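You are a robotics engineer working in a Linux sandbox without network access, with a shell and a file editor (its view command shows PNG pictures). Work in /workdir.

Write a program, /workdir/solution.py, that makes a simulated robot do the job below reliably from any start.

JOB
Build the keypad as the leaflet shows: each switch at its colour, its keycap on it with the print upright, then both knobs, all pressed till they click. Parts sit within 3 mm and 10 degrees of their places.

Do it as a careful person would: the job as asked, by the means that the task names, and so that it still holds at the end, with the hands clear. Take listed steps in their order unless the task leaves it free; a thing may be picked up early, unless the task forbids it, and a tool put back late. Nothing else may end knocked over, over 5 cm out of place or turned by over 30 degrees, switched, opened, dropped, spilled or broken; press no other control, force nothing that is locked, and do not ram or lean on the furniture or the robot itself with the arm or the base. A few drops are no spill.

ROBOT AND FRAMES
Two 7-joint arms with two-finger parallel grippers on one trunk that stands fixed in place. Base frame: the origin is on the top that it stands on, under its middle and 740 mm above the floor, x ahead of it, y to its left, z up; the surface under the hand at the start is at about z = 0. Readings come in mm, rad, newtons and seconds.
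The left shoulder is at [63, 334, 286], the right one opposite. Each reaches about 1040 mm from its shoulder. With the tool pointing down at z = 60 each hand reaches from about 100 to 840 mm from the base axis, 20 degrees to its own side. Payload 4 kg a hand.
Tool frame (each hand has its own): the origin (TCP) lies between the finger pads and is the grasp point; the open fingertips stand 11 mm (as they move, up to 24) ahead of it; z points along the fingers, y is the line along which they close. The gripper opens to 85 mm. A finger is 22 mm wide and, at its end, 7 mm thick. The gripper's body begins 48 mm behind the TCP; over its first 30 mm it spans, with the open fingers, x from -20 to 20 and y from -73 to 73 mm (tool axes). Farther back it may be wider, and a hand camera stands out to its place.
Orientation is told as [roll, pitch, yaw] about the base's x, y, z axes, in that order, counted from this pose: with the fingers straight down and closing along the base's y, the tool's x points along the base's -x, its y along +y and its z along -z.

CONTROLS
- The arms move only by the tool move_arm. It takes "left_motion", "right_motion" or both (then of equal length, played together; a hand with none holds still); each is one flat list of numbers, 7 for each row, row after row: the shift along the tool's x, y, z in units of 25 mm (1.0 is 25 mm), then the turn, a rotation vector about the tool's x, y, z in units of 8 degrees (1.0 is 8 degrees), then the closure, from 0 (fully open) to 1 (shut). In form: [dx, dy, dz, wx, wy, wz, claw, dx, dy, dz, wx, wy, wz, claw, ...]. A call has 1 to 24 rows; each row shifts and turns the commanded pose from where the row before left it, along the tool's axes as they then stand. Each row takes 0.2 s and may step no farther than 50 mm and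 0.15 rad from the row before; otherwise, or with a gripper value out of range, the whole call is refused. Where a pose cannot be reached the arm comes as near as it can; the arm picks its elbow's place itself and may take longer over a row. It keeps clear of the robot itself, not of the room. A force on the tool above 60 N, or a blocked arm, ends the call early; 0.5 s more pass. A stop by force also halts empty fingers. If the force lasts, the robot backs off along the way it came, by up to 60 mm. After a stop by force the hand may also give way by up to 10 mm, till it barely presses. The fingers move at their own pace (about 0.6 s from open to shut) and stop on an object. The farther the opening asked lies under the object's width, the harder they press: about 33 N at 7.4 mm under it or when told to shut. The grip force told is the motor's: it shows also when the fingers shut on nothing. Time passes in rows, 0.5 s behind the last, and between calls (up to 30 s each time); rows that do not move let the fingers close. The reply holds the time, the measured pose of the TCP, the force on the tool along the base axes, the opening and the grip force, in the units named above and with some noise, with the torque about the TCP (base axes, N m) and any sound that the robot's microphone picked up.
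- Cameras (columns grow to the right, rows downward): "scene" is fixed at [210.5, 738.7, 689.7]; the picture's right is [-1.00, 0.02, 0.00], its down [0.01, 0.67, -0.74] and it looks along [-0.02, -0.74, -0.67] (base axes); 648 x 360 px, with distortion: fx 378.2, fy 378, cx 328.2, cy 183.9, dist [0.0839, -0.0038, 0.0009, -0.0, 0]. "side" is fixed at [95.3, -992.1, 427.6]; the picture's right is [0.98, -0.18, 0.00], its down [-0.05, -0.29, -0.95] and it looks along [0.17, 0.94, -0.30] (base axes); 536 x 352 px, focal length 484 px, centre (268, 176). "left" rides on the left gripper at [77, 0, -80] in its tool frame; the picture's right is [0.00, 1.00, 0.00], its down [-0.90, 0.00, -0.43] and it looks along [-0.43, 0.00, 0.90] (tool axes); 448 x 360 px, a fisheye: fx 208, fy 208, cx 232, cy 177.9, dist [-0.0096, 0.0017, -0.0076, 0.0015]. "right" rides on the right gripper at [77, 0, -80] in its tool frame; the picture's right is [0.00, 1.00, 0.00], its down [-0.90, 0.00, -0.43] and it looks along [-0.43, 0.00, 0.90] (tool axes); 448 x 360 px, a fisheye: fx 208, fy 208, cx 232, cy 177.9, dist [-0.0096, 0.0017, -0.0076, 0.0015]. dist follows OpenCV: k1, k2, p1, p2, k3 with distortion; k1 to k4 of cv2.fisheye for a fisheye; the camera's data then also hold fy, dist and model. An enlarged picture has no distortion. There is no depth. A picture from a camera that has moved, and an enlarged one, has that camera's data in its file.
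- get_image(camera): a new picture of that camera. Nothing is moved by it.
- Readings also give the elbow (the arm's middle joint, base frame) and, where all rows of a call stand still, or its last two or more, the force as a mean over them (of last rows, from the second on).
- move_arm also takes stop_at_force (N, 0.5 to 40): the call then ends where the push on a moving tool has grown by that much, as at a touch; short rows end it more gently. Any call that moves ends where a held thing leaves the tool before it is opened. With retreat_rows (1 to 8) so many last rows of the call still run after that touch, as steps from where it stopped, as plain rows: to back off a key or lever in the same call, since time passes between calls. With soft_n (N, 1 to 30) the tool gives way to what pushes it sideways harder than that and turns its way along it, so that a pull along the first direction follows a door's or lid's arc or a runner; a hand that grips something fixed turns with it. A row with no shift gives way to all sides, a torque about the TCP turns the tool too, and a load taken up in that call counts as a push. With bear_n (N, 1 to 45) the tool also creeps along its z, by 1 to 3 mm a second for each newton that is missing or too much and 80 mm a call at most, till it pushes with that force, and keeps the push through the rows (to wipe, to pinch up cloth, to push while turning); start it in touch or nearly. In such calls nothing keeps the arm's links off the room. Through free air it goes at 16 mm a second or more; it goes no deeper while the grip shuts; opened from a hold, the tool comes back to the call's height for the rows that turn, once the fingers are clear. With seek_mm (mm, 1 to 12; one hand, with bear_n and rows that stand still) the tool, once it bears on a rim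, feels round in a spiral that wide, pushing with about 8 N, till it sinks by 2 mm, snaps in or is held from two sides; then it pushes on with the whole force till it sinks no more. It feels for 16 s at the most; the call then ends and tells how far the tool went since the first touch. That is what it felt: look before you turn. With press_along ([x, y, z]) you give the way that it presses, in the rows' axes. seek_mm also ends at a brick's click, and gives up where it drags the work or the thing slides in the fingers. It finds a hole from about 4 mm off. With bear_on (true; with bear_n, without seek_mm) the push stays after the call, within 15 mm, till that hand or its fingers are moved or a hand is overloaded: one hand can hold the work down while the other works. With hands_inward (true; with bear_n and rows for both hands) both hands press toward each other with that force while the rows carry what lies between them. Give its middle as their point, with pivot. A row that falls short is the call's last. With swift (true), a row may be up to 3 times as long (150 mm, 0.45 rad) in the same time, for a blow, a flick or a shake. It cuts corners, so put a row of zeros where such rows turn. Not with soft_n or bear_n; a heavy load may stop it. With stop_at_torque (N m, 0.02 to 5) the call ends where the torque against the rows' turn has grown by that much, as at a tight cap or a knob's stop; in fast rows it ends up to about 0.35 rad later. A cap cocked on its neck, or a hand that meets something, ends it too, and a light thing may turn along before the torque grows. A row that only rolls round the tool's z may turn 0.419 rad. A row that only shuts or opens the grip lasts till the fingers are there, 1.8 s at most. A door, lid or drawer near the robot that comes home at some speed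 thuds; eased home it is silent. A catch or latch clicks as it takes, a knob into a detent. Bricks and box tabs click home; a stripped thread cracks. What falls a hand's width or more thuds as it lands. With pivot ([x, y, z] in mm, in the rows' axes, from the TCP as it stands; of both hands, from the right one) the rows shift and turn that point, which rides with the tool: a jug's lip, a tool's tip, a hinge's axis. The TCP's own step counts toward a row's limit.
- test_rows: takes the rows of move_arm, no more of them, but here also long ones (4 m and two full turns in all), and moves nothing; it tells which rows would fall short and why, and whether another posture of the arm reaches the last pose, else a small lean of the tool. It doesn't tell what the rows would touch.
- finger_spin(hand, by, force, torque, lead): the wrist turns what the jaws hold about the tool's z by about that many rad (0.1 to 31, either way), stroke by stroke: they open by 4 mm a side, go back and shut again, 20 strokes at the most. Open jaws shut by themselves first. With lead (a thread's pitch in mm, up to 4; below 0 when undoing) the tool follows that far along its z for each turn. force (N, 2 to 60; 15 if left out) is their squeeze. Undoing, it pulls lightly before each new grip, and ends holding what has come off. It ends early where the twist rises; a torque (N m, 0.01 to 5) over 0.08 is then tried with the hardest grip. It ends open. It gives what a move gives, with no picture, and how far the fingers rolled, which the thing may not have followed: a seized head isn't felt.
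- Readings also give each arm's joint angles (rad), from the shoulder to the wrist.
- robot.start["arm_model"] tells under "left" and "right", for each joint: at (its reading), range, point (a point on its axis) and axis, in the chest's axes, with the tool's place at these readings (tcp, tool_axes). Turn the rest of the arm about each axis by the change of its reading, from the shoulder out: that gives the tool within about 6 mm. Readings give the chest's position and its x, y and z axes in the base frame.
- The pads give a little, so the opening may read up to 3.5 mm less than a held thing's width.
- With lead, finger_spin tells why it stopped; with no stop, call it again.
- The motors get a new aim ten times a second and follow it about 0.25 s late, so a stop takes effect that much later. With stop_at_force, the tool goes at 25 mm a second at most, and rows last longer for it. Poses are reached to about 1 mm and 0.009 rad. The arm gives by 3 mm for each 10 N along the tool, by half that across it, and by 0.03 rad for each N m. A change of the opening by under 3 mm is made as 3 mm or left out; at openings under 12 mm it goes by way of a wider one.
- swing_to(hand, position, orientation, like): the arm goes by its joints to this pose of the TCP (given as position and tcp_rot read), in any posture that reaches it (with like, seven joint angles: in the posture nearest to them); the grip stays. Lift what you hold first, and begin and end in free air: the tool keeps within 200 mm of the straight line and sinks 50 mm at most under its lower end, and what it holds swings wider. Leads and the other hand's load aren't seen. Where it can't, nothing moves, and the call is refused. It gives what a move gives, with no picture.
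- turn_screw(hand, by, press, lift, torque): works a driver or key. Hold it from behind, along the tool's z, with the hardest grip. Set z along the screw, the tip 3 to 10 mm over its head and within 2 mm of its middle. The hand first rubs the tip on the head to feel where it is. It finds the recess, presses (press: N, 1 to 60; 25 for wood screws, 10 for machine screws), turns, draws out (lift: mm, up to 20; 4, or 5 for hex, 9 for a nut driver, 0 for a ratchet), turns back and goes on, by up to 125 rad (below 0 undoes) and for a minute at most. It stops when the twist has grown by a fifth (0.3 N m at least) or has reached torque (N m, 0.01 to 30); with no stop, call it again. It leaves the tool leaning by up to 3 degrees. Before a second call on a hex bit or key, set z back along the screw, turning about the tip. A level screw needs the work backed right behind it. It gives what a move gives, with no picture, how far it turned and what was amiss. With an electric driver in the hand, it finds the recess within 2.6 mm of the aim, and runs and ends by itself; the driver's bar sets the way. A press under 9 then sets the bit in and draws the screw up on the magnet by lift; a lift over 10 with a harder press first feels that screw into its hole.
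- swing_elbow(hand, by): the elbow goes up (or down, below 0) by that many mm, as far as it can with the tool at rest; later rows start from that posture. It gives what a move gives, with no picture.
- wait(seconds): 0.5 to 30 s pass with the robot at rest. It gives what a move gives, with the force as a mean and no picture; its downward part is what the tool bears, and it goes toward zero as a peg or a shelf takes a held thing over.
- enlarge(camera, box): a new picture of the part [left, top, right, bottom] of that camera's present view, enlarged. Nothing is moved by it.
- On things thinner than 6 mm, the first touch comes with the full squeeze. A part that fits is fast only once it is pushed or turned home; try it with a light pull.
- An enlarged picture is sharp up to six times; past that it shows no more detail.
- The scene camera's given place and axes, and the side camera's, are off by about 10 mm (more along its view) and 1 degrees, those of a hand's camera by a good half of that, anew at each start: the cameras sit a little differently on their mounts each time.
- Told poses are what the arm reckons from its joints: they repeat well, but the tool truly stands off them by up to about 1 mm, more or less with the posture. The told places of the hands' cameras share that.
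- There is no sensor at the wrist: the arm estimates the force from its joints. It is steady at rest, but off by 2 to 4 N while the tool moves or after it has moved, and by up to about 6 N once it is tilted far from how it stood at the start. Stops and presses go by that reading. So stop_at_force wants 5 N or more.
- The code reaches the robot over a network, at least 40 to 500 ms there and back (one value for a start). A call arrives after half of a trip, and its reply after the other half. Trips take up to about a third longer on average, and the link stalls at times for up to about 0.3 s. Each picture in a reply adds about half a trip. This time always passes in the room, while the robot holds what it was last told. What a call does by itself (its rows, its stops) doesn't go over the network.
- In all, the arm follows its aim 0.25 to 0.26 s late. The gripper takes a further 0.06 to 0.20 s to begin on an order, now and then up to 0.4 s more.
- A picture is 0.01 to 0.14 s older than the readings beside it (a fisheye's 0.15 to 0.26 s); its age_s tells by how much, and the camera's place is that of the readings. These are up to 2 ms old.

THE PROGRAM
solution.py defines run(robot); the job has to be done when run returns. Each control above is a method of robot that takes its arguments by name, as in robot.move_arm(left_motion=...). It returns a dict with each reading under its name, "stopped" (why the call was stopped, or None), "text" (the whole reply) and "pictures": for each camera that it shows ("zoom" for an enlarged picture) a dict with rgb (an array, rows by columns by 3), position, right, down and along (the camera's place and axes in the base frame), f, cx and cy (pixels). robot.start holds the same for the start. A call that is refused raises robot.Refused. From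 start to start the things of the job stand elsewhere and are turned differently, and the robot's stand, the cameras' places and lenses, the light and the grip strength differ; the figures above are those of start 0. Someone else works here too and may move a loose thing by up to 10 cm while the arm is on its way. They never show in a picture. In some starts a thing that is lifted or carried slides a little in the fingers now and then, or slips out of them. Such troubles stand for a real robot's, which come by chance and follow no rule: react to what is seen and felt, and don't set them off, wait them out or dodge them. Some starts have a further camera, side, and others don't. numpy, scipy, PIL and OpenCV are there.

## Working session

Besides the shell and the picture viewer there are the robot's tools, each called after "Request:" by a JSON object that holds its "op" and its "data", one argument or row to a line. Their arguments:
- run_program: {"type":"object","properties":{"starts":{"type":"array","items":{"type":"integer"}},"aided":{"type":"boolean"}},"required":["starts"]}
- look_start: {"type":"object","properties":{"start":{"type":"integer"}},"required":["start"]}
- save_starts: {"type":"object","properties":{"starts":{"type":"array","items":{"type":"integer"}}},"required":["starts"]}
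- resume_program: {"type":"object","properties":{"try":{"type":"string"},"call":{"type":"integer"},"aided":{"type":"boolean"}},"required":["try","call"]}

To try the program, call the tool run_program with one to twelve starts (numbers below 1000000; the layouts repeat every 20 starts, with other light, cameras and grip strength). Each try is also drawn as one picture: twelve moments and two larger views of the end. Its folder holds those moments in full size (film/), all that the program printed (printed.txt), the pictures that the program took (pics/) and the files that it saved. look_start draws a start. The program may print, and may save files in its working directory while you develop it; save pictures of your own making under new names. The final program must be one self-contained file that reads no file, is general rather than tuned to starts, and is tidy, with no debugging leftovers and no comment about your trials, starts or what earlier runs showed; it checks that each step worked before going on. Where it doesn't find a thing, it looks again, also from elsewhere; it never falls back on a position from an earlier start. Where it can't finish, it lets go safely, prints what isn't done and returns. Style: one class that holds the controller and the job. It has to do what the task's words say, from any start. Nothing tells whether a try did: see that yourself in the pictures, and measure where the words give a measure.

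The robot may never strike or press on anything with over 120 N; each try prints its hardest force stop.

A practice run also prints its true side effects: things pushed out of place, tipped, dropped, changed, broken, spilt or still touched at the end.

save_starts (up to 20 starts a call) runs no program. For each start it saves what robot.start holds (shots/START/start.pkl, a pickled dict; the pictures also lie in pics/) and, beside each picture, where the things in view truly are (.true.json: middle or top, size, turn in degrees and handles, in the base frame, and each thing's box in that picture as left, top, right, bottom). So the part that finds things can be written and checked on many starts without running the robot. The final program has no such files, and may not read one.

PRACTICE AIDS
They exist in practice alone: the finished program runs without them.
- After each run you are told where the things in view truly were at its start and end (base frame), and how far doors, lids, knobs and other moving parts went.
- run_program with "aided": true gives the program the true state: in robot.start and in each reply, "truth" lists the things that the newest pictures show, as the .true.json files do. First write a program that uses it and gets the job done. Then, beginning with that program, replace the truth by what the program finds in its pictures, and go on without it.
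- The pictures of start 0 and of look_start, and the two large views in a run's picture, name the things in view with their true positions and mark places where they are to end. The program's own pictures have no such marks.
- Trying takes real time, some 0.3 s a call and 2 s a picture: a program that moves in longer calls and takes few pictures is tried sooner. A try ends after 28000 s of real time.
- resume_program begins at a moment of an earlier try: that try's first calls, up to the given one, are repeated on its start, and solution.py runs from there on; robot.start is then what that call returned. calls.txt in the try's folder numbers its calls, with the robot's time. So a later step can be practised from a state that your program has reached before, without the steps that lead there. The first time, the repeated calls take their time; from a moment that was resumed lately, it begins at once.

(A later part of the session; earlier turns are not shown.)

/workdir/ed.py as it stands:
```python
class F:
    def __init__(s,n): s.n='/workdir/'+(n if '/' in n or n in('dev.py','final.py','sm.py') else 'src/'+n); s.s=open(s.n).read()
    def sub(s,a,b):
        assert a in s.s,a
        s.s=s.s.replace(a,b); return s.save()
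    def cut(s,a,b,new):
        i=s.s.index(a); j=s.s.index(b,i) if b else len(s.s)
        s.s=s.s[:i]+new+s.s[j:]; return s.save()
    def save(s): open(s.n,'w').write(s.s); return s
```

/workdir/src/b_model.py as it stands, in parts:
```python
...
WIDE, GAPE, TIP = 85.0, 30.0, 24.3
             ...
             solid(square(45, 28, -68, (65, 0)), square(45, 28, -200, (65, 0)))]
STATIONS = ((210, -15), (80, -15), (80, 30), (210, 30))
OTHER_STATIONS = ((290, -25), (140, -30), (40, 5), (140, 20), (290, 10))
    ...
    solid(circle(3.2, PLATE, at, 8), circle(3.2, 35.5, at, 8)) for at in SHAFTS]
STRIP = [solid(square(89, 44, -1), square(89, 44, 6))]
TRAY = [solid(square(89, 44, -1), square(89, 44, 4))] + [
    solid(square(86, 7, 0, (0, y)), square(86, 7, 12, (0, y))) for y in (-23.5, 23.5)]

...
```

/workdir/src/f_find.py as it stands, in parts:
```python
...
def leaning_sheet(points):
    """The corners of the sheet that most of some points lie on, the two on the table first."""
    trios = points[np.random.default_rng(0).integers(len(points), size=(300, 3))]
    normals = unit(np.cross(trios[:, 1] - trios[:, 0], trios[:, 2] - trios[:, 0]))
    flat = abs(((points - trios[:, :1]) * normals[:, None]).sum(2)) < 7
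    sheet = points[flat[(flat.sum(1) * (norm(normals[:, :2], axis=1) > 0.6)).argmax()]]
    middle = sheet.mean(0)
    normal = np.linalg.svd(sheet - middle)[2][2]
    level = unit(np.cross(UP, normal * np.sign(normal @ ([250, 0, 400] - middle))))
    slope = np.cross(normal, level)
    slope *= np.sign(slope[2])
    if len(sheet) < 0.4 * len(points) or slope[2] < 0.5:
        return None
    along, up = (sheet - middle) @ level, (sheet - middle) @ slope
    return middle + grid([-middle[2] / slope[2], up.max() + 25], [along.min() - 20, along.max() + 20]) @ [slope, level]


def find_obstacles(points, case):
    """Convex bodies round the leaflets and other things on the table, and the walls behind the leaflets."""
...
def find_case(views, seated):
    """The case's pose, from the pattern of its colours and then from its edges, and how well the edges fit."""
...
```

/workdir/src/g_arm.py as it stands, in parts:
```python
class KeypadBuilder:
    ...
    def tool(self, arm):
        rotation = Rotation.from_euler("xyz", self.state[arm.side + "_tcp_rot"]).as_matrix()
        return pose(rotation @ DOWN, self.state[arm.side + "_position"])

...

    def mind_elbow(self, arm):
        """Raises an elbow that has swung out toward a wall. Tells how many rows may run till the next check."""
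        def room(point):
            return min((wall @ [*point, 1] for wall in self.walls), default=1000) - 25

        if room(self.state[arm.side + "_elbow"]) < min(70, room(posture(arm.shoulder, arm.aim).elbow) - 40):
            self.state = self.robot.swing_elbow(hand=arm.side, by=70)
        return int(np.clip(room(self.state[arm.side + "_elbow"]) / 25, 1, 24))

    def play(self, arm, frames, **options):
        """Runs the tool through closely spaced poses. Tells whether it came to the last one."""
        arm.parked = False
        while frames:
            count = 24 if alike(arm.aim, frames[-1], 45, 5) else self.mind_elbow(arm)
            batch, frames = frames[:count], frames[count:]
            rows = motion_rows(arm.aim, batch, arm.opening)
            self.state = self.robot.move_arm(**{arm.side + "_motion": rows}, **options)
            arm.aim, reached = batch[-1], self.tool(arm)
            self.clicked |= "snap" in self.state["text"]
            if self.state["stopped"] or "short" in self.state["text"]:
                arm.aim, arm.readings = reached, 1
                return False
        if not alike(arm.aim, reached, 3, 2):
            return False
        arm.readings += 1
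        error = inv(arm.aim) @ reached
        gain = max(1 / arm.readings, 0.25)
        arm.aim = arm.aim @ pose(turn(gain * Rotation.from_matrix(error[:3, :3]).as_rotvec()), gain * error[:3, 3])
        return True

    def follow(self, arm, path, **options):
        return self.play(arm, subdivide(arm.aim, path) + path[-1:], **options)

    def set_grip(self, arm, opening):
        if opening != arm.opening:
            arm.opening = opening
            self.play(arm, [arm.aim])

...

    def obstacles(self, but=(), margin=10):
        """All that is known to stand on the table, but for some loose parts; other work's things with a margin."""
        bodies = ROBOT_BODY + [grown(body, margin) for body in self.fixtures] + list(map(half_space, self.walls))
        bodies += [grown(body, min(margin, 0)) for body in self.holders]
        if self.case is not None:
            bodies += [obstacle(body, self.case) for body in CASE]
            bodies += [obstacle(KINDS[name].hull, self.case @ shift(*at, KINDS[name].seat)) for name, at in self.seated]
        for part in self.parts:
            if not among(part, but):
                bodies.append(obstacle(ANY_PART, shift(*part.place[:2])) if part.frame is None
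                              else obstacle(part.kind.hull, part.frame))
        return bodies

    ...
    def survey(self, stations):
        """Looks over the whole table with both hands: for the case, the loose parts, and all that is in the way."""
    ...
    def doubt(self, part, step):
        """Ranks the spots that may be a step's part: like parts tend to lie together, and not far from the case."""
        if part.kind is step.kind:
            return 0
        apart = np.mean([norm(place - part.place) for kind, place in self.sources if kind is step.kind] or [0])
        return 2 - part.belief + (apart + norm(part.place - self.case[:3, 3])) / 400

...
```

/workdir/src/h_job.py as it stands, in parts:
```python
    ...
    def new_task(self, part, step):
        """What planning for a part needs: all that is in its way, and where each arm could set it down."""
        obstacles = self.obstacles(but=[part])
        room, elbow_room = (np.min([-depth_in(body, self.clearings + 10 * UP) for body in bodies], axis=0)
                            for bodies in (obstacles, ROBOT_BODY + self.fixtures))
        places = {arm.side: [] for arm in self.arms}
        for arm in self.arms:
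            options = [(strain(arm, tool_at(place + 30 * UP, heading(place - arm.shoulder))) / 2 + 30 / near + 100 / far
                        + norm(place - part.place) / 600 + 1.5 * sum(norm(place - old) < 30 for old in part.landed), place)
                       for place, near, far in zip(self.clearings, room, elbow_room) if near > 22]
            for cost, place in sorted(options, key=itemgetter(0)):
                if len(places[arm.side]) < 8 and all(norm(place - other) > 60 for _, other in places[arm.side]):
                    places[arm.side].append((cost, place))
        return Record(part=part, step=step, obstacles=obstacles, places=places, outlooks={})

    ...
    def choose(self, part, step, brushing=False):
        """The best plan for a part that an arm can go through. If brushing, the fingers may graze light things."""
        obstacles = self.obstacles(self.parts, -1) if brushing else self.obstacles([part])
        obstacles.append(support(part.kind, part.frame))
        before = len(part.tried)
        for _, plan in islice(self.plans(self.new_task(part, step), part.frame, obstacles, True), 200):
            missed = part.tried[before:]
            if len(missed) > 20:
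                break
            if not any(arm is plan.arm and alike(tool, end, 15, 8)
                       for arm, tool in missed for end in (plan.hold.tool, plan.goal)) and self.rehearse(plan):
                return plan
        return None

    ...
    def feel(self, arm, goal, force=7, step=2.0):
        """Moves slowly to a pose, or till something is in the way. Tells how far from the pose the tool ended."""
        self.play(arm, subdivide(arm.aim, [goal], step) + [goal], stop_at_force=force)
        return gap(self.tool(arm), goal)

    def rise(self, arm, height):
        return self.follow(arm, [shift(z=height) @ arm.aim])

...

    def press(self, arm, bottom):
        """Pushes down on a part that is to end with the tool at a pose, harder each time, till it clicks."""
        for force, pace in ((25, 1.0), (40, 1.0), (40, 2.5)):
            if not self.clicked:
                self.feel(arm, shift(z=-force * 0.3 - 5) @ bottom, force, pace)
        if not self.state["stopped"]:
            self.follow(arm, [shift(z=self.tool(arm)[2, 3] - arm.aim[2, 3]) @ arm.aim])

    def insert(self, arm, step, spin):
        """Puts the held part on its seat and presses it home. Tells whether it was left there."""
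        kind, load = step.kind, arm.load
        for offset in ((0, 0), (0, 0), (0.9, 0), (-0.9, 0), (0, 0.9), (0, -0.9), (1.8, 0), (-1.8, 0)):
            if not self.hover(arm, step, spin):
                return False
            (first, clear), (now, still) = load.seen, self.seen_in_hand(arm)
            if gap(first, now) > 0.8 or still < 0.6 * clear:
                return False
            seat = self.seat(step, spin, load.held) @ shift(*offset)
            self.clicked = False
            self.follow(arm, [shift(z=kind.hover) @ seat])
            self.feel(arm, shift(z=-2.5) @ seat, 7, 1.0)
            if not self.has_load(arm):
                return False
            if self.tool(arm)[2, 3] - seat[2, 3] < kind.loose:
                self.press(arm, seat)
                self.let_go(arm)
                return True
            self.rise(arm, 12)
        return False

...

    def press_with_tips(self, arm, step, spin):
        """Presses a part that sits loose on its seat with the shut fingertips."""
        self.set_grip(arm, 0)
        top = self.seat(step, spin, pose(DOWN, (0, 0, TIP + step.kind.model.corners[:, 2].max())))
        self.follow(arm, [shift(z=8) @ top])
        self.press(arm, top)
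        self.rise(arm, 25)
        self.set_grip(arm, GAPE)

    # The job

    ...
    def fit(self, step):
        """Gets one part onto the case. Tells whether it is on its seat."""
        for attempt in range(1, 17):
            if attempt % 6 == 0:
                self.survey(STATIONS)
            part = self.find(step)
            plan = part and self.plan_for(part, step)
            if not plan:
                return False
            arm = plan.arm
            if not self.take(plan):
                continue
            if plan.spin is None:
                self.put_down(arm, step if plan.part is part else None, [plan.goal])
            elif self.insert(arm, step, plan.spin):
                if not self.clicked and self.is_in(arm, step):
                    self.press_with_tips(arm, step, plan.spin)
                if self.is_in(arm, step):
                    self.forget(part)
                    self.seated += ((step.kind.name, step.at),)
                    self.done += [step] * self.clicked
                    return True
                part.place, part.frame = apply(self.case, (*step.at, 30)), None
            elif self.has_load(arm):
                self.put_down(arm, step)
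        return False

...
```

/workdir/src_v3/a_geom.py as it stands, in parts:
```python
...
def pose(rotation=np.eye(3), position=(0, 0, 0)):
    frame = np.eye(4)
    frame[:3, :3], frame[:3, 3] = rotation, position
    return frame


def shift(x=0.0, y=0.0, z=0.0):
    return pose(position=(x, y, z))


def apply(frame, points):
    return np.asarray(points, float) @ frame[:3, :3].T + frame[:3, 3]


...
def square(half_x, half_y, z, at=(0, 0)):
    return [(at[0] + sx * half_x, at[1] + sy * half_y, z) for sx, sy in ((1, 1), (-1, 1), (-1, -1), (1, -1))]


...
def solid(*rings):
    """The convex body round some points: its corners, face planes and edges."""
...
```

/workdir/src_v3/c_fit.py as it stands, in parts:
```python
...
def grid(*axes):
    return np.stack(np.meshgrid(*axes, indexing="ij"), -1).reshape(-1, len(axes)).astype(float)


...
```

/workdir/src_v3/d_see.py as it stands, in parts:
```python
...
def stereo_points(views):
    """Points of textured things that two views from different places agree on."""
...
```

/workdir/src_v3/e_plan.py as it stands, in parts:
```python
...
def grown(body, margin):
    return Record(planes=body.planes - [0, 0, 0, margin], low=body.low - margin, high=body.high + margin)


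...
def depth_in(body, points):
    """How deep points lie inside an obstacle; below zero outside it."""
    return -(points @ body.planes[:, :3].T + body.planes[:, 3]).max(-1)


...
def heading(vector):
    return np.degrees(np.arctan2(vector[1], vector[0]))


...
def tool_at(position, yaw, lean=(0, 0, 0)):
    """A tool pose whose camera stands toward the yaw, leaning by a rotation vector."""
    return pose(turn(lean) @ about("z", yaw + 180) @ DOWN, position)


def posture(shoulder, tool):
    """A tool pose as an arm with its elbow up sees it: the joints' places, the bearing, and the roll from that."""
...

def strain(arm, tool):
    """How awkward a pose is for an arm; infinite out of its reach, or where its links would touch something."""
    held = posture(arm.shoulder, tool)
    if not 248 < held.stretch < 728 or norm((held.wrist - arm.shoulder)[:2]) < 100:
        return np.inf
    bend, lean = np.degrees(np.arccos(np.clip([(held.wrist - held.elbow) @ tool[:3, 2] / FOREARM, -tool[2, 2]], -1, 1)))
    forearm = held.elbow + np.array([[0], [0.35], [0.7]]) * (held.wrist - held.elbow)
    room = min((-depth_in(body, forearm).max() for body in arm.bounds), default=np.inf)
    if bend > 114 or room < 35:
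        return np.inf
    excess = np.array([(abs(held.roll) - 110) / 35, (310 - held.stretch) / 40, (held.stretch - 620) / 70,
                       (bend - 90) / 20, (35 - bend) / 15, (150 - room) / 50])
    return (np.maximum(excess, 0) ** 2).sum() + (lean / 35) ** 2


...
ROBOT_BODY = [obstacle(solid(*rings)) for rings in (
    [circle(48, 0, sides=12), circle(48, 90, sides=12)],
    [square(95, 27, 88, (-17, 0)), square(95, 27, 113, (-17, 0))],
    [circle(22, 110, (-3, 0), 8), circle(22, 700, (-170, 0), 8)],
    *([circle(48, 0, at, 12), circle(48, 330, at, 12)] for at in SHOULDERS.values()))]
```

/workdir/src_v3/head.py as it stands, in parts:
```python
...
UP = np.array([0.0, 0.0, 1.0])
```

View /workdir/v/s.png

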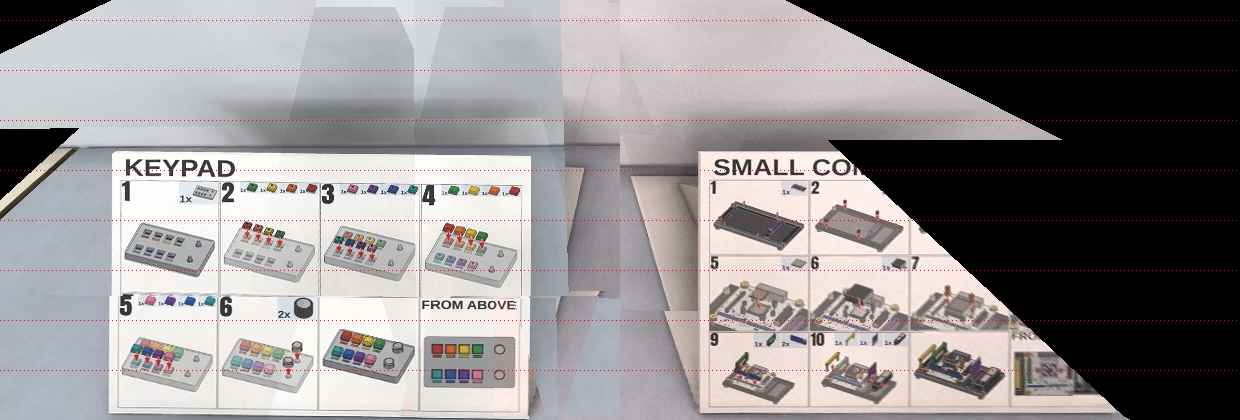

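```bash
cd /workdir && python - <<'P'
from ed import F
F('b_model.py').sub('STATIONS = ((210, -15), (80, -15), (80, 30), (210, 30))','STATIONS = ((210, -15), (80, -15), (80, 30), (190, 30), (290, 30))').sub('''STRIP = [solid(square(89, 44, -1), square(89, 44, 6))]
TRAY = [solid(square(89, 44, -1), square(89, 44, 4))] + [
    solid(square(86, 7, 0, (0, y)), square(86, 7, 12, (0, y))) for y in (-23.5, 23.5)]''','''STRIP = [solid(square(90.5, 45.5, -5), square(90.5, 45.5, 6))]
TRAY = [solid(square(90.5, 45.5, -5), square(90.5, 45.5, 4))] + [
    solid(square(87.5, 8.5, 0, (0, y)), square(87.5, 8.5, 12, (0, y))) for y in (-23.5, 23.5)]
LEAFLET_TOP = 275.0''')
F('f_find.py').sub('''    along, up = (sheet - middle) @ level, (sheet - middle) @ slope
    return middle + grid([-middle[2] / slope[2], up.max() + 25], [along.min() - 20, along.max() + 20]) @ [slope, level]''','''    along, ends = (sheet - middle) @ level, (np.array([0, LEAFLET_TOP]) - middle[2]) / slope[2]
    return middle + grid(ends, [along.min() - 25, along.max() + 25]) @ [slope, level]''')
F('e_plan.py').sub('''def strain(arm, tool):''','''def forearm_room(arm, elbow, wrist):
    """How far the middle line of a forearm is from all that it has to keep off."""
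    points = elbow + np.array([[0], [0.35], [0.7]]) * (wrist - elbow)
    return min((-depth_in(body, points).max() for body in arm.bounds), default=1000)


def strain(arm, tool):''').sub('''    forearm = held.elbow + np.array([[0], [0.35], [0.7]]) * (held.wrist - held.elbow)
    room = min((-depth_in(body, forearm).max() for body in arm.bounds), default=np.inf)
''','''    room = forearm_room(arm, held.elbow, held.wrist)
''')
F('g_arm.py').cut('    def mind_elbow','    def play','''    def mind_elbow(self, arm):
        """Raises an elbow that has swung out toward something. Tells how many rows may run till the next check."""
        plain = posture(arm.shoulder, arm.aim)

        def room():
            return forearm_room(arm, self.state[arm.side + "_elbow"], plain.wrist)

        if room() < min(95, forearm_room(arm, plain.elbow, plain.wrist) - 40):
            self.state = self.robot.swing_elbow(hand=arm.side, by=70)
        return int(np.clip(room() / 25 - 1, 1, 24))

''').sub('''    def obstacles(self, but=(), margin=10):
        """All that is known to stand on the table, but for some loose parts; other work's things with a margin."""
        bodies = ROBOT_BODY + [grown(body, margin) for body in self.fixtures] + list(map(half_space, self.walls))
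        bodies += [grown(body, min(margin, 0)) for body in self.holders]
''','''    def obstacles(self, but=(), tight=False):
        """All that is known to stand on the table, but for some loose parts. Unless tight, with margins for doubt."""
        bodies = ROBOT_BODY + list(map(half_space, self.walls))
        bodies += [grown(body, -1 if tight else 10) for body in self.fixtures]
        bodies += [grown(body, -2.5 if tight else 0) for body in self.holders]
''')
F('h_job.py').sub('self.obstacles(self.parts, -1)','self.obstacles(self.parts, tight=True)').cut('    def press(self','    def insert','''    def press(self, arm):
        """Pushes straight down, harder each time, till there is a click. The arm gives a good deal as it pushes."""
        for force, depth, pace in ((25, 26, 1.2), (40, 40, 1.8), (40, 44, 3.0)):
            if not self.clicked:
                self.feel(arm, shift(z=-depth) @ arm.aim, force, pace)
                if not self.state["stopped"]:
                    self.rise(arm, self.tool(arm)[2, 3] - arm.aim[2, 3])

''').sub('self.press(arm, seat)','self.press(arm)').cut('    def press_with_tips','    # The job','''    def press_with_tips(self, arm, step):
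        """Presses a part that sits loose on its seat with the shut fingertips."""
        self.set_grip(arm, 0)
        top = apply(self.case, (*step.at, step.kind.seat + step.kind.model.corners[:, 2].max()))
        if self.follow(arm, [pose(arm.aim[:3, :3], top + (TIP + 4) * UP)]):
            self.press(arm)
        self.rise(arm, 25)
        self.set_grip(arm, GAPE)

''').sub('self.press_with_tips(arm, step, plan.spin)','self.press_with_tips(arm, step)').sub('''            options = [(strain(arm, tool_at(place + 30 * UP, heading(place - arm.shoulder))) / 2 + 30 / near + 100 / far
                        + norm(place - part.place) / 600 + 1.5 * sum(norm(place - old) < 30 for old in part.landed), place)
                       for place, near, far in zip(self.clearings, room, elbow_room) if near > 22]
''','''            options = [(strain(arm, tool_at(place + 30 * UP, heading(place - arm.shoulder))) / 2
                        + 30 / near + 100 / far + norm(place - self.case[:3, 3]) / 250
                        + 1.5 * sum(norm(place - old) < 30 for old in part.landed), place)
                       for place, near, far in zip(self.clearings, room, elbow_room) if near > 22]
''')
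P
./mk.sh dev.py; grep -n "def let_go" -A6 src/h_job.py; cat > a3.py <<'P'
from fx import *
for s in SS:
    V=survey(s); case,_=find_case(V,()); pts=stereo_points(V); F,W=find_obstacles(pts,case)
    print(s,[(*b.low[:2].round().astype(int).tolist(),*b.high.round().astype(int).tolist()) for b in F],[w.round(2) for w in W])
P
python a3.py
```

```text
129:    def let_go(self, arm):
130-        """Opens the fingers a little and draws them back."""
131-        arm.load, arm.aim = None, self.tool(arm)
132-        self.set_grip(arm, round(self.width(arm) + 9))
133-        self.follow(arm, [arm.aim @ shift(z=-14), shift(z=12) @ arm.aim @ shift(z=-14)])
134-
135-    def has_load(self, arm):
0 [(468, -348, 644, 123, 275), (186, -528, 328, -404, 52)] [array([ -1.  ,  -0.03,   0.  , 691.8 ])]
1 [(509, -57, 675, 423, 275), (530, -673, 693, -339, 275), (228, -365, 392, -201, 60)] [array([ -1.  ,   0.01,  -0.  , 730.02]), array([ -1.  ,   0.  ,  -0.  , 752.92])]
2 [(409, 18, 578, 465, 275), (431, -509, 593, -342, 275), (130, -364, 286, -201, 56)] [array([ -1.  ,   0.02,  -0.  , 628.64]), array([ -1.  ,   0.01,  -0.  , 655.95])]
3 [(523, -158, 690, 301, 275), (229, -514, 383, -349, 60)] [array([ -1.  ,  -0.01,   0.  , 746.76])]
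5 [(281, 196, 741, 386, 275), (1040, 232, 1382, 392, 275), (900, -71, 1065, 91, 62)] [array([  0.07,  -1.  ,  -0.  , 396.87]), array([ -0.01,  -1.  ,   0.  , 464.59])]
6 [(491, -224, 682, 286, 275), (533, -662, 696, -443, 275), (229, -459, 389, -297, 56)] [array([ -1.  ,   0.06,  -0.  , 723.6 ]), array([ -1.  ,  -0.  ,   0.  , 752.99])]
9 [(523, -650, 697, -442, 275), (500, -62, 691, 432, 275), (231, -452, 391, -295, 52)] [array([ -1.  ,  -0.  ,   0.  , 742.57]), array([ -1.  ,   0.06,  -0.  , 721.92])]
12 [(467, -108, 639, 361, 275), (179, -461, 435, -303, 63)] [array([ -1.  ,   0.03,  -0.  , 690.04])]
13 [(474, -134, 677, 349, 275), (526, -648, 688, -477, 275), (227, -518, 394, -351, 58)] [array([ -1.  ,  -0.1 ,   0.  , 723.91]), array([ -1.  ,   0.04,  -0.  , 768.83])]
17 [(535, -656, 699, -436, 275), (423, -138, 643, 339, 275), (229, -462, 390, -299, 58)] [array([ -1.  ,  -0.02,   0.  , 743.88]), array([ -0.99,   0.13,  -0.  , 654.98])]
```

```bash
cd /workdir && python - <<'P'
from ed import F
F('h_job.py').sub('''    def press(self, arm):
        """Pushes straight down, harder each time, till there is a click. The arm gives a good deal as it pushes."""''','''    def press(self, arm, bottom):
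        """Pushes down, harder each time, till there is a click or the fingers have slid past the pose for that."""''').sub('''            if not self.clicked:
                self.feel(arm, shift(z=-depth)''','''            if not self.clicked and arm.aim[2, 3] > bottom[2, 3] - 3:
                self.feel(arm, shift(z=-depth)''').sub('''                self.press(arm)
                self.let_go''','''                self.press(arm, seat)
                self.let_go''').sub('''        top = apply(self.case, (*step.at, step.kind.seat + step.kind.model.corners[:, 2].max()))
        if self.follow(arm, [pose(arm.aim[:3, :3], top + (TIP + 4) * UP)]):
            self.press(arm)
''','''        height = step.kind.seat + step.kind.model.corners[:, 2].max() + TIP
        top = pose(arm.aim[:3, :3], apply(self.case, (*step.at, height)))
        if self.follow(arm, [shift(z=5) @ top]):
            self.press(arm, shift(z=-3) @ top)
''')
P
./mk.sh dev.py; python -m py_compile solution.py
```

```text
(no output)
```

Request:
{"op": "run_program", "data": {
  "starts": [23,26,27,28]
}}

```text
start 23: the program ran to its end; ended at 1003 s after 1107 calls; force stops 0; side effects: none; picture: runs/017_start23/film.png
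truly, at the start (base frame, mm): keypad case middle [236.0, 84.0, 18.0], turned 143.0 degrees; red key switch middle [351.0, 334.0, 14.0], turned -44.0 degrees; red keycap middle [479.0, -85.0, 5.0], turned -86.0 degrees; orange key switch middle [170.0, 194.0, 9.0], turned 84.0 degrees; orange keycap middle [113.0, -71.0, 5.0], turned -177.0 degrees; yellow key switch middle [435.0, 211.0, 8.0], turned 158.0 degrees; yellow keycap middle [341.0, -36.0, 9.0], turned -103.0 degrees; green key switch middle [231.0, 337.0, 9.0], turned -29.0 degrees; green keycap middle [220.0, -238.0, 5.0], turned -140.0 degrees; teal key switch middle [256.0, 251.0, 9.0], turned -123.0 degrees; teal keycap middle [293.0, -64.0, 11.0], turned -95.0 degrees; blue key switch middle [352.0, 260.0, 13.0], turned 85.0 degrees; blue keycap middle [365.0, -258.0, 5.0], turned -130.0 degrees; purple key switch middle [157.0, 293.0, 9.0], turned 77.0 degrees; purple keycap middle [293.0, -152.0, 11.0], turned -2.0 degrees; pink key switch middle [393.0, 387.0, 9.0], turned -107.0 degrees
truly, at the end (base frame, mm): keypad case middle [235.0, 83.0, 18.0], turned 143.0 degrees; red key switch middle [263.0, 31.0, 23.0], turned -127.0 degrees; red keycap middle [263.0, 31.0, 33.0], turned 143.0 degrees; orange key switch middle [246.0, 44.0, 23.0], turned 53.0 degrees; orange keycap middle [246.0, 44.0, 33.0], turned 143.0 degrees; yellow key switch middle [228.0, 57.0, 23.0], turned 143.0 degrees; yellow keycap middle [228.0, 57.0, 33.0], turned 144.0 degrees; green key switch middle [210.0, 70.0, 23.0], turned -36.0 degrees; green keycap middle [210.0, 70.0, 33.0], turned 144.0 degrees; teal key switch middle [292.0, 70.0, 23.0], turned -126.0 degrees; teal keycap middle [292.0, 70.0, 33.0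], turned 144.0 degrees; blue key switch middle [274.0, 83.0, 23.0], turned 53.0 degrees; blue keycap middle [274.0, 83.0, 33.0], turned 143.0 degrees; purple key switch middle [257.0, 96.0, 23.0], turned -127.0 degrees; purple keycap middle [257.0, 96.0, 33.0], turned 143.0 degrees; pink key switch middle [239.0, 109.0, 23.0], turned -127.0 degrees
undone [] calls 1107 real 1003
cpu 90

start 26: the program ran to its end; ended at 1464 s after 1102 calls; force stops 0; side effects: none; picture: runs/017_start26/film.png
truly, at the start (base frame, mm): keypad case middle [303.0, 122.0, 18.0], turned 174.0 degrees; red key switch middle [393.0, 229.0, 9.0], turned -95.0 degrees; red keycap middle [337.0, -102.0, 11.0], turned -87.0 degrees; orange key switch middle [174.0, 328.0, 9.0], turned 23.0 degrees; orange keycap middle [216.0, 34.0, 5.0], turned 33.0 degrees; yellow key switch middle [386.0, 274.0, 9.0], turned -175.0 degrees; yellow keycap middle [425.0, -3.0, 5.0], turned -54.0 degrees; green key switch middle [131.0, 335.0, 9.0], turned 94.0 degrees; green keycap middle [158.0, -154.0, 5.0], turned -24.0 degrees; teal key switch middle [169.0, 166.0, 9.0], turned 110.0 degrees; teal keycap middle [169.0, 44.0, 5.0], turned 7.0 degrees; blue key switch middle [316.0, 298.0, 13.0], turned 111.0 degrees; blue keycap middle [277.0, -228.0, 5.0], turned -180.0 degrees; purple key switch middle [195.0, 277.0, 9.0], turned -46.0 degrees; purple keycap middle [269.0, -109.0, 10.0], turned 103.0 degrees; pink key switch middle [373.0, 441.0, 9.0], turned 27.0 degrees
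truly, at the end (base frame, mm): keypad case middle [302.0, 121.0, 18.0], turned 174.0 degrees; red key switch middle [353.0, 90.0, 23.0], turned -6.0 degrees; red keycap middle [353.0, 90.0, 33.0], turned 174.0 degrees; orange key switch middle [331.0, 93.0, 23.0], turned -6.0 degrees; orange keycap middle [331.0, 93.0, 33.0], turned 174.0 degrees; yellow key switch middle [310.0, 95.0, 23.0], turned 174.0 degrees; yellow keycap middle [310.0, 95.0, 33.0], turned 174.0 degrees; green key switch middle [288.0, 97.0, 23.0], turned -96.0 degrees; green keycap middle [288.0, 97.0, 33.0], turned 174.0 degrees; teal key switch middle [358.0, 138.0, 23.0], turned 84.0 degrees; teal keycap middle [358.0, 138.0, 33.0], turned 174.0 degrees; blue key switch middle [336.0, 140.0, 23.0], turned 84.0 degrees; blue keycap middle [336.0, 140.0, 33.0], turned 174.0 degrees; purple key switch middle [315.0, 143.0, 23.0], turned -96.0 degrees; purple keycap middle [315.0, 143.0, 33.0], turned 174.0 degrees; pink key switch middle [293.0, 145.0, 23.0], turned -96.0 degrees
undone [] calls 1102 real 1256
cpu 96

start 27: the program ran to its end; ended at 1173 s after 934 calls; force stops 0; side effects: none; picture: runs/017_start27/film.png
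truly, at the start (base frame, mm): keypad case middle [301.0, 189.0, 18.0], turned 12.0 degrees; red key switch middle [424.0, 334.0, 9.0], turned -65.0 degrees; red keycap middle [337.0, -2.0, 11.0], turned -87.0 degrees; orange key switch middle [142.0, 354.0, 9.0], turned -5.0 degrees; orange keycap middle [293.0, 42.0, 11.0], turned -4.0 degrees; yellow key switch middle [436.0, 404.0, 9.0], turned -55.0 degrees; yellow keycap middle [350.0, 94.0, 11.0], turned -49.0 degrees; green key switch middle [174.0, 525.0, 9.0], turned -40.0 degrees; green keycap middle [162.0, -106.0, 5.0], turned 86.0 degrees; teal key switch middle [285.0, 288.0, 9.0], turned 73.0 degrees; teal keycap middle [293.0, 86.0, 11.0], turned -95.0 degrees; blue key switch middle [337.0, 398.0, 18.0], turned -90.0 degrees; blue keycap middle [292.0, -118.0, 5.0], turned -151.0 degrees; purple key switch middle [216.0, 349.0, 9.0], turned 124.0 degrees; purple keycap middle [302.0, -11.0, 11.0], turned 93.0 degrees; pink key switch middle [432.0, 474.0, 9.0], turned 32.0 degrees
truly, at the end (base frame, mm): keypad case middle [297.0, 184.0, 18.0], turned 12.0 degrees; red key switch middle [239.0, 197.0, 23.0], turned 12.0 degrees; red keycap middle [239.0, 197.0, 33.0], turned 12.0 degrees; orange key switch middle [261.0, 202.0, 23.0], turned -168.0 degrees; orange keycap middle [261.0, 202.0, 33.0], turned 12.0 degrees; yellow key switch middle [282.0, 206.0, 23.0], turned -78.0 degrees; yellow keycap middle [282.0, 206.0, 33.0], turned 12.0 degrees; green key switch middle [304.0, 211.0, 23.0], turned -168.0 degrees; green keycap middle [304.0, 211.0, 33.0], turned 12.0 degrees; teal key switch middle [249.0, 150.0, 23.0], turned 102.0 degrees; teal keycap middle [249.0, 150.0, 33.0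], turned 12.0 degrees; blue key switch middle [271.0, 155.0, 23.0], turned -78.0 degrees; blue keycap middle [271.0, 155.0, 33.0], turned 12.0 degrees; purple key switch middle [292.0, 159.0, 23.0], turned 102.0 degrees; purple keycap middle [292.0, 159.0, 33.0], turned 12.0 degrees; pink key switch middle [314.0, 164.0, 23.0], turned 12.0 degrees
undone [] calls 934 real 1068
cpu 79

start 28: the program ran to its end; ended at 1339 s after 1367 calls; force stops 0; side effects: none; picture: runs/017_start28/film.png
truly, at the start (base frame, mm): keypad case middle [216.0, 207.0, 18.0], turned 18.0 degrees; red key switch middle [337.0, 442.0, 18.0], turned -90.0 degrees; red keycap middle [275.0, -2.0, 11.0], turned -93.0 degrees; orange key switch middle [166.0, 329.0, 9.0], turned 157.0 degrees; orange keycap middle [236.0, 46.0, 11.0], turned -10.0 degrees; yellow key switch middle [391.0, 274.0, 9.0], turned 94.0 degrees; yellow keycap middle [302.0, 82.0, 11.0], turned 145.0 degrees; green key switch middle [123.0, 453.0, 9.0], turned -66.0 degrees; green keycap middle [186.0, -124.0, 5.0], turned -33.0 degrees; teal key switch middle [313.0, 348.0, 13.0], turned -171.0 degrees; teal keycap middle [241.0, 90.0, 11.0], turned -101.0 degrees; blue key switch middle [337.0, 384.0, 18.0], turned 78.0 degrees; blue keycap middle [268.0, -134.0, 5.0], turned 172.0 degrees; purple key switch middle [198.0, 384.0, 9.0], turned 66.0 degrees; purple keycap middle [231.0, 2.0, 11.0], turned -8.0 degrees; pink key switch middle [355.0, 481.0, 13.0], turned -92.0 degrees
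truly, at the end (base frame, mm): keypad case middle [215.0, 202.0, 18.0], turned 19.0 degrees; red key switch middle [156.0, 208.0, 23.0], turned -161.0 degrees; red keycap middle [156.0, 208.0, 33.0], turned 19.0 degrees; orange key switch middle [177.0, 216.0, 23.0], turned -71.0 degrees; orange keycap middle [177.0, 216.0, 33.0], turned 19.0 degrees; yellow key switch middle [198.0, 223.0, 23.0], turned 109.0 degrees; yellow keycap middle [198.0, 223.0, 33.0], turned 19.0 degrees; green key switch middle [219.0, 230.0, 23.0], turned -161.0 degrees; green keycap middle [219.0, 230.0, 33.0], turned 19.0 degrees; teal key switch middle [172.0, 163.0, 23.0], turned -161.0 degrees; teal keycap middle [172.0, 163.0, 33.0], turned 19.0 degrees; blue key switch middle [193.0, 170.0, 23.0], turned 19.0 degrees; blue keycap middle [193.0, 170.0, 33.0], turned 19.0 degrees; purple key switch middle [213.0, 177.0, 23.0], turned 19.0 degrees; purple keycap middle [213.0, 177.0, 33.0], turned 19.0 degrees; pink key switch middle [234.0, 184.0, 23.0], turned -71.0 degrees
undone [] calls 1367 real 1332
cpu 155
```

```bash
cd /workdir && python sm.py runs/017_start2* | cut -c1-330; grep -c "SW swing_elbow" runs/017*/log.txt; grep -h "HARD\|leant" runs/017*/log.txt | cut -c1-200 | head
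```

```text
== runs/017_start23 short 0 undone [] calls 1107 real 1003
cpu 90
   plain: Rd1.5 Rd1.5 Rd2.0 Rd1.0 Rd0.5 Ld0.9 Ld0.5 Ld0.7 Ld1.0 Ld-0.2 Ld0.4*40 Rd1.9 Rd1.2
   109 red-switch  i L39 d1.7 *25
   184 yellow-switch  i i R P i R30 P i R36 d1.5 *25
   380 purple-switch  i R15 P i R d0.8 *25
   443 pink-switch  i i L {stopped in row 11 (left hand): SLIP} IN! I! S! S! i R30 P i R30 P i R37 d1.6 *25
   821 yellow-keycap  i L33 d-0.0 *25
== runs/017_start26 short 3 undone [] calls 1102 real 1256
cpu 96
   plain: Rd1.2 Rd1.1 Rd1.6 Rd0.9 Ld0.3 Ld-0.0 Ld0.6 Ld0.8 Rd0.1 Rd-1.1 Rd0.0 Rd1.5
   109 red-switch  i i L IN! P i i L d1.5 *25
   277 green-switch  i R30 P i R d0.8 *25
   415 purple-switch  i R *7 d-0.3
   447 pink-switch  i i L60 P i L37 d0.9 *25
   712 blue-keycap  i L IN! P {stopped in row 11 (left hand): SLIP} I! S! i R30 P i R45 P i R d0.5 *25
   931 purple-keycap  i L37 P i L d0.9 *25
== runs/017_start27 short 2 undone [] calls 934 real 1068
cpu 79
   plain: Ld1.8 Rd0.9 Ld0.6 Rd1.3 Ld1.2 Rd0.0 Rd0.5 Ld0.5 Rd1.3 Rd0.9 Rd0.9*40 Rd1.6 Rd0.9
   110 red-switch  i L P i R d1.0 *25
   177 orange-switch  i i R30 P i R d0.8 *25
   293 green-switch  i L15 P i R d0.5 *25
   507 red-keycap  i i R IN! P i R d0.0 *25
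   802 pink-keycap  i R P i R d0.4 *25
== runs/017_start28 short 6 undone [] calls 1367 real 1332
cpu 155
   plain: Rd0.7 Rd1.4 Rd1.2 Rd1.5 Rd0.7 Rd0.9 Rd1.9*40 Rd1.3
   109 red-switch  i i i L P i R d1.0 *25
   191 orange-switch  i R15 P i R d3.3 d4.4 d4.6 d1.0 *25
   286 yellow-switch  I! S! i i i R P i R30 P {stopped in row 8 (right hand): SLIP} i I! S! i L30 P i R37 d4.3 d1.3 *25
   642 green-switch  i L30 P i R d1.1 *25
   710 teal-switch  i i R d3.3 d3.6 d3.7 d0.3 *25
   783 blue-switch  i L15 P i R d1.6 *25
   849 purple-switch  i R15 P i R d1.7 *25
   909 pink-switch  i L P i R d1.8 *25
   1018 orange-keycap  i I! R d0.8 *40
   1094 green-keycap  i L P i R d1.6 *25
runs/017_start23/log.txt:0
runs/017_start26/log.txt:0
runs/017_start27/log.txt:0
runs/017_start28/log.txt:0
```

```bash
cd /workdir && grep "find_mount" runs/01[67]*/log.txt | sed 's/np.float64//;s/array//' | cut -c6-130; sed -n '/^ 2[45][0-9] *insert/,/^ 286/p;/^ 7[2-5][0-9] *insert/,/^ 783/p' runs/017_start28/log.txt | cut -c1-190
```

```text
016_start20/log.txt:  17  . find_mount (([-1.7, -0.1, -3.9, -0. , -0.3, -0.5]), 0.83)
016_start20/log.txt:  27  . find_mount (([-1.7,  1.3, -6.2, -0.6, -0.3, -0.1]), 0.82)
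016_start21/log.txt:  17  . find_mount (([-0.8, -2. , -5.9,  0.5,  0.3, -0.2]), 0.83)
016_start21/log.txt:  27  . find_mount (([-0.1, -6.7,  3.4,  0.6,  0.4, -0.4]), 0.83)
016_start22/log.txt:  16  . find_mount (([-1.7,  2.2,  5.6,  0.7, -0.6, -0.6]), 0.85)
016_start22/log.txt:  26  . find_mount (([-0.4,  0.5,  2.2,  0.6, -0.5, -0.2]), 0.86)
016_start25/log.txt:  18  . find_mount (([-0.2,  0.6,  0.5,  0.4,  0.3,  0.4]), 0.85)
016_start25/log.txt:  28  . find_mount (([-2.9,  3.5,  8. , -0.9,  0.4, -0.8]), 0.83)
017_start23/log.txt:  17  . find_mount (([8.3, 1.8, 3.2, 1. , 0. , 0.6]), 0.83)
017_start23/log.txt:  27  . find_mount (([-1. ,  3.1, 10.2, -0.3,  0.2,  0.2]), 0.84)
017_start26/log.txt:  17  . find_mount (([-1.7,  2.5,  8.5,  0.1, -0.1,  0.1]), 0.82)
017_start26/log.txt:  27  . find_mount (([-0.5,  3.9, -5.2, -0.4, -0.4, -0.3]), 0.79)
017_start27/log.txt:  18  . find_mount (([ 5.7, -0.9, 10.9,  0.2,  0.3,  0.5]), 0.83)
017_start27/log.txt:  28  . find_mount (([-1.6, -4.1,  5.3, -0.9, -0.3, -0.1]), 0.82)
017_start28/log.txt:  17  . find_mount (([ 1.4,  0.5, -0. ,  0.1,  0.1,  0. ]), 0.84)
017_start28/log.txt:  27  . find_mount (([-1.9, -2.4,  7.7,  0.2,  0.6,  0. ]), 0.83)
 247   insert right orange-switch 0
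 250    . fit_case ([215.7 206.3   0.4  -0.1  -0.1  17.9] 0.88)
 252    . fit_case ([216.4 206.3   0.1   0.1  -0.1  17.8] 0.87)
 253    = seen_in_hand right -> ([  -0.4    0.1   34.9    0.1 -179.5   -0.3] 0.84)
 255    > right [177.8, 220.5, 51.3] F [0.1, -1.3, -1.0] w 13.6 7 ['stopped in row 13 (rig']
 255    = feel right [ 178.6  220.3   45.6 -177.8  -27.9   -0.1] 7 1.00 -> 5.79
 259    . fit_case ([216.2 206.4   0.6  -0.1  -0.3  17.8] 0.88)
 261    . fit_case ([216.3 206.5   0.5   0.1  -0.2  17.9] 0.88)
 262    = seen_in_hand right -> ([  -0.4    0.1   35.     0.1 -179.3   -0.3] 0.87)
 264    > right [178.7, 220.9, 52.9] F [1.1, -1.4, 0.0] w 13.6 7 ['stopped in row 12 (rig']
 264    = feel right [ 178.4  220.5   46.  -177.7  -27.9   -0.3] 7 1.00 -> 6.94
 268    . fit_case ([216.  206.6   0.6  -0.1  -0.3  17.8] 0.88)
 270    . fit_case ([215.8 206.4   0.4   0.1  -0.1  17.8] 0.89)
 271    = seen_in_hand right -> ([  -0.4    0.    34.9    0.1 -179.5   -0.1] 0.83)
 273    > right [178.9, 221.5, 52.9] F [-0.6, 0.8, 0.2] w 13.6 7 ['stopped in row 12 (rig']
 273    = feel right [ 178.8  220.8   45.9 -177.8  -27.8   -0.2] 7 1.00 -> 7.06
 277    . fit_case ([216.1 206.1   0.3  -0.1  -0.3  17.8] 0.89)
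 279    . fit_case ([216.1 206.1   0.3   0.1  -0.1  17.9] 0.88)
 280    = seen_in_hand right -> ([  -0.4    0.    34.9    0.  -179.4   -0.3] 0.84)
 282    > right [177.9, 220.1, 49.2] F [0.1, -1.0, -0.1] w 13.6 7 ['stopped in row 15 (rig']
 282    = feel right [ 177.4  219.8   45.8 -177.8  -28.    -0.2] 7 1.00 -> 3.49
 283    > right [177.5, 220.0, 48.0] F [0.3, -1.5, -0.3] w 13.6 25 ['heard: snap', 'stopped in row 14 (rig']
 283    = feel right [177.9 220.1  23.2 177.7  27.8   0.4] 25 1.20 -> 24.80
 285   = insert -> True
 286   = is_in right orange-switch -> True
 744   insert right teal-switch 0
 747    . fit_case ([215.6 205.9   0.4   0.1  -0.2  18.1] 0.89)
 749    . fit_case ([215.8 205.9   0.5   0.3   0.1  18. ] 0.84)
 750    = seen_in_hand right -> ([ -0.3   0.   33.7  -0.  179.6  -0. ] 0.85)
 752    > right [171.8, 167.5, 51.2] F [0.4, 0.8, -1.5] w 13.9 7 ['stopped in row 13 (rig']
 752    = feel right [ 171.6  167.4   45.4 -105.6 -145.4   -0.3] 7 1.00 -> 5.76
 756    . fit_case ([216.  205.9   0.4   0.2  -0.1  18.2] 0.90)
 758    . fit_case ([215.9 206.    0.1   0.2   0.   18.1] 0.84)
 759    = seen_in_hand right -> ([ -0.3   0.   33.8  -0.1 179.7  -0.1] 0.85)
 761    > right [172.0, 167.7, 51.1] F [0.9, -0.6, -0.9] w 13.9 7 ['stopped in row 12 (rig']
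 761    = feel right [ 171.6  167.5   45.  -105.5 -145.6   -0.2] 7 1.00 -> 6.14
 765    . fit_case ([216.  205.8  -0.1   0.2  -0.1  18.1] 0.89)
 767    . fit_case ([215.9 205.5   0.1   0.3   0.   18.1] 0.84)
 768    = seen_in_hand right -> ([ -0.3   0.   33.8  -0.1 179.8   0. ] 0.85)
 770    > right [171.5, 168.2, 51.2] F [-1.0, 1.2, -0.3] w 13.9 7 ['stopped in row 12 (rig']
 770    = feel right [ 171.4  167.8   45.  -105.6 -145.6   -0.3] 7 1.00 -> 6.22
 774    . fit_case ([215.5 206.1   0.4   0.2  -0.2  18.1] 0.89)
 776    . fit_case ([215.8 205.9   0.2   0.2   0.   18.2] 0.84)
 777    = seen_in_hand right -> ([ -0.3   0.   33.8   0.  179.8  -0. ] 0.85)
 779    > right [171.4, 166.4, 47.9] F [0.7, -0.8, -0.3] w 13.9 7 ['stopped in row 15 (rig']
 779    = feel right [ 171.8  166.5   45.1 -105.5 -145.6   -0.2] 7 1.00 -> 2.84
 780    > right [171.7, 165.9, 46.6] F [0.8, -2.2, 0.3] w 13.9 25 ['heard: snap', 'stopped in row 13 (rig']
 780    = feel right [ 171.4  166.4   21.9 -105.6 -145.7   -0.6] 25 1.20 -> 24.71
 782   = insert -> True
 783   = is_in right teal-switch -> True
```

```bash
cd /workdir && sed -n '/fit pink-switch/,/fit red-keycap/p' runs/017_start23/log.txt | grep -v "fit_case\|= choose\|seen_in\|print_up\|feel" | cut -c1-200 | head -32; echo; sed -n '/fit yellow-switch/,/fit green-switch/p' runs/017_start28/log.txt | grep -v "fit_case\|= choose\|seen_in\|print_up\|feel" | cut -c1-200 | head -42
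```

```text
 443  fit pink-switch
 450   . identify (keycap [ 313.5 -105.6    4.8    0.    -0.    61.4] 0.78)
 456   . identify (keycap [ 313.3 -106.5    6.1   -0.    -0.    61.8] 0.89)
 456   = inspect pink@[ 313. -106.    9.] keycap T0 -> True
 464   . identify (switch [393.2 386.3   0.9   0.    0.   73.2] 0.85)
 464   = inspect pink@[393. 386.  10.] switch T0 -> True
 466   take PLAN left pink lean0 yaw-17 open26 cost0.0 held[  -0.     0.    34.8  127.3 -127.3   -0. ] spin270 goal[239. 109.  49.] gl0 T0
 475    > left [393.4, 386.5, 35.8] F [1.6, 0.0, -1.6] w 26.4 7 []
 478   = take -> True
 478   insert left pink-switch 270
 480    > left [239.1, 108.7, 88.7] F [-0.9, -0.1, -1.5] w 0.0  ['stopped in row 11 (left hand): the held thing left the tool; the commanded pose is now the measured one']
 481   = insert -> False
 487   = inspect pink@[239. 109.  12.] -> False
 487   survey ((210 -15) (80 -15) (80 30) (190 30))
 540    SW swing_to right [ 0.3  0.2 -0.5  1.5 -0.1  1.7 -0.8] -> [ 0.7  0.1 -0.1  1.5 -0.2  1.7 -0.8] [106.9, -301.0, 703.1] None
 570   = survey -> True
 570   survey ((290 -25) (140 -30) (40 5) (140 20))
 573    SW swing_to right [ 0.2 -0.1  0.5  1.7  0.   1.5  0.3] -> [-0.3 -0.1  0.1  1.7  0.   1.5  0.4] [38.0, -327.8, 706.1] None
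 626    SW swing_to right [ 0.1  0.1 -0.5  1.6 -0.3  1.9 -0.7] -> [ 0.3  0.1 -0.3  1.6 -0.3  1.9 -0.7] [80.9, -329.8, 705.9] None
 635    SW swing_to right [ 0.5  0.2 -0.4  1.4  0.2  1.5 -0.9] -> [ 0.8  0.2  0.   1.4  0.1  1.4 -0.8] [118.2, -272.0, 699.3] None
 657   = survey -> True
 663   . identify (switch [ 291.8  204.8   26.9   14.6 -174.5   -3.2] 0.47)
 669   . identify (switch [292.1 204.9  26.9 -14.4 179.    0.3] 0.76)
 669   = inspect pink@[292. 205.  18.] switch T180 -> True
 671   take PLAN right pink lean30 yaw-171 open26 cost0.8 held[-4.3  0.  16.1  0.  29.6 -0. ] spinNone goal[329. 127.  25.] gl42 T108
 681    > right [280.5, 202.6, 38.1] F [-1.6, -0.3, -0.5] w 26.4 7 []
 683   = take -> True
 683   put_down right pink-switch ([ 328.8  127.    25.5  -35.9 -134.1  -13.8])
 687    > right [328.7, 127.1, 26.2] F [0.0, -1.3, 4.0] w 15.6 7 []
 697   . identify (switch [ 322.5  130.3    9.3 -122.2   33.9   97.9] 0.73)
 697   = inspect pink@[315. 135.   7.] switch T102 -> True
 699   take PLAN right pink lean30 yaw149 open26 cost0.0 held[  -8.4    0.    24.  -145.2    0.  -106.4] spinNone goal[355. 114.  26.] gl32 T40

 286  fit yellow-switch
 302   = inspect yellow@[391. 274.  12.] -> False
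 302   survey ((210 -15) (80 -15) (80 30) (190 30))
 314    SW swing_to left [ 0.4  0.2 -0.5  1.5 -0.1  1.7 -0.8] -> [ 0.7  0.1 -0.1  1.5 -0.2  1.7 -0.8] [108.2, 300.0, 703.1] None
 347    SW swing_to left [ 0.2 -0.1  0.5  1.7  0.   1.5  0.3] -> [-0.4 -0.1 -0.   1.7 -0.   1.5  0.4] [36.1, 326.0, 706.0] None
 358    SW swing_to right [ 0.2  0.2 -0.7  1.5 -0.1  1.7 -0.9] -> [ 0.7  0.1 -0.1  1.5 -0.2  1.7 -0.8] [106.2, -300.9, 703.0] None
 388   = survey -> True
 394   . identify (keycap [301.9  82.3   7.3  -0.   -0.   54.8] 0.95)
 394   = inspect yellow@[302.  82.  10.] keycap T0 -> True
 400   . identify (switch [428.  219.7  15.1  87.6 113.2 -33.6] 0.79)
 400   = inspect yellow@[430. 214.   9.] switch T138 -> True
 413   . identify (knob [448.7 204.8   5.4   0.    0.   -3.7] 0.64)
 413   = inspect black@[449. 205.  14.] knob T0 -> True
 415   take PLAN right yellow lean0 yaw120 open25 cost4.6 held[ -0.1   0.   19.8   0.  -42.1  -0. ] spinNone goal[314. 159.  28.] gl30 T108
 425    > right [426.8, 217.9, 34.8] F [-0.3, -1.4, -0.5] w 25.7 7 []
 427   = take -> True
 427   put_down right yellow-switch ([314.1 159.2  27.5  39.  145.5 -10.4])
 431    > right [314.0, 159.7, 28.6] F [0.3, -1.1, 4.0] w 15.5 7 []
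 441   . identify (switch [324.  157.7   9.3  37.8  98.7 -29.4] 0.84)
 441   = inspect yellow@[330. 152.   7.] switch T104 -> True
 443   take PLAN right yellow lean30 yaw-42 open26 cost0.8 held[ -8.5  -0.   26.2 143.8   0.  108.3] spinNone goal[372.  98.  28.] gl34 T40
 452    > right [338.2, 144.5, 28.1] F [1.5, -0.6, -0.1] w 26.4 7 []
 454   = take -> True
 454   put_down right yellow-switch ([ 371.5   98.3   27.7  -38.  -141.7  -11.6])
 456    > right [352.8, 127.4, 89.8] F [-0.7, -0.4, -0.6] w 0.0  ['stopped in row 8 (right hand): the held thing left the tool; the commanded pose is now the measured one']
 469   . identify (keycap [301.3  82.3   6.5  -0.    0.   55. ] 0.95)
 469   = inspect yellow@[301.  82.   9.] keycap T0 -> True
 475   = inspect yellow@[237.  48.  12.] -> False
 475   survey ((210 -15) (80 -15) (80 30) (190 30))
 478    SW swing_to right [ 0.1 -0.1  0.5  1.7  0.   1.5  0.4] -> [-0.4 -0.1 -0.   1.7 -0.   1.5  0.4] [38.8, -327.1, 706.0] None
 481    SW swing_to left [-0.1 -0.  -0.5  1.7 -0.1  1.7 -0.4] -> [ 0.4 -0.  -0.   1.7 -0.1  1.7 -0.4] [45.9, 341.9, 706.1] None
 522    SW swing_to left [ 0.1 -0.1  0.5  1.7  0.   1.5  0.3] -> [-0.3 -0.1  0.   1.7  0.   1.5  0.4] [35.9, 327.1, 705.9] None
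 525    SW swing_to right [-0.1 -0.  -0.5  1.7 -0.1  1.7 -0.4] -> [ 0.2 -0.  -0.2  1.7 -0.1  1.7 -0.4] [43.9, -339.1, 706.1] None
 534    SW swing_to right [ 0.4  0.1 -0.4  1.5 -0.1  1.7 -0.8] -> [ 0.7  0.1 -0.1  1.5 -0.2  1.7 -0.8] [106.8, -300.0, 702.9] None
 564   = survey -> True
 571   . identify (switch [338.  207.2   9.8  49.3 112.2  88.2] 0.81)
 571   = inspect yellow@[344. 213.   8.] switch T104 -> True
 576   take PLAN left yellow lean30 yaw42 open26 cost0.0 held[ -8.4   0.   23.8 -81.2  81.2 -60.7] spinNone goal[381.  85.  26.] gl34 T40
 585    > left [352.3, 219.2, 26.2] F [1.5, 2.6, 0.3] w 26.4 7 []
 587   = take -> True
 587   put_down left yellow-switch ([ 381.    85.3   25.7   74.5 -129.    22.8])
 594    > left [381.0, 85.6, 26.2] F [-0.2, 0.2, 0.0] w 15.5 7 ['stopped in row 12 (lef']
```

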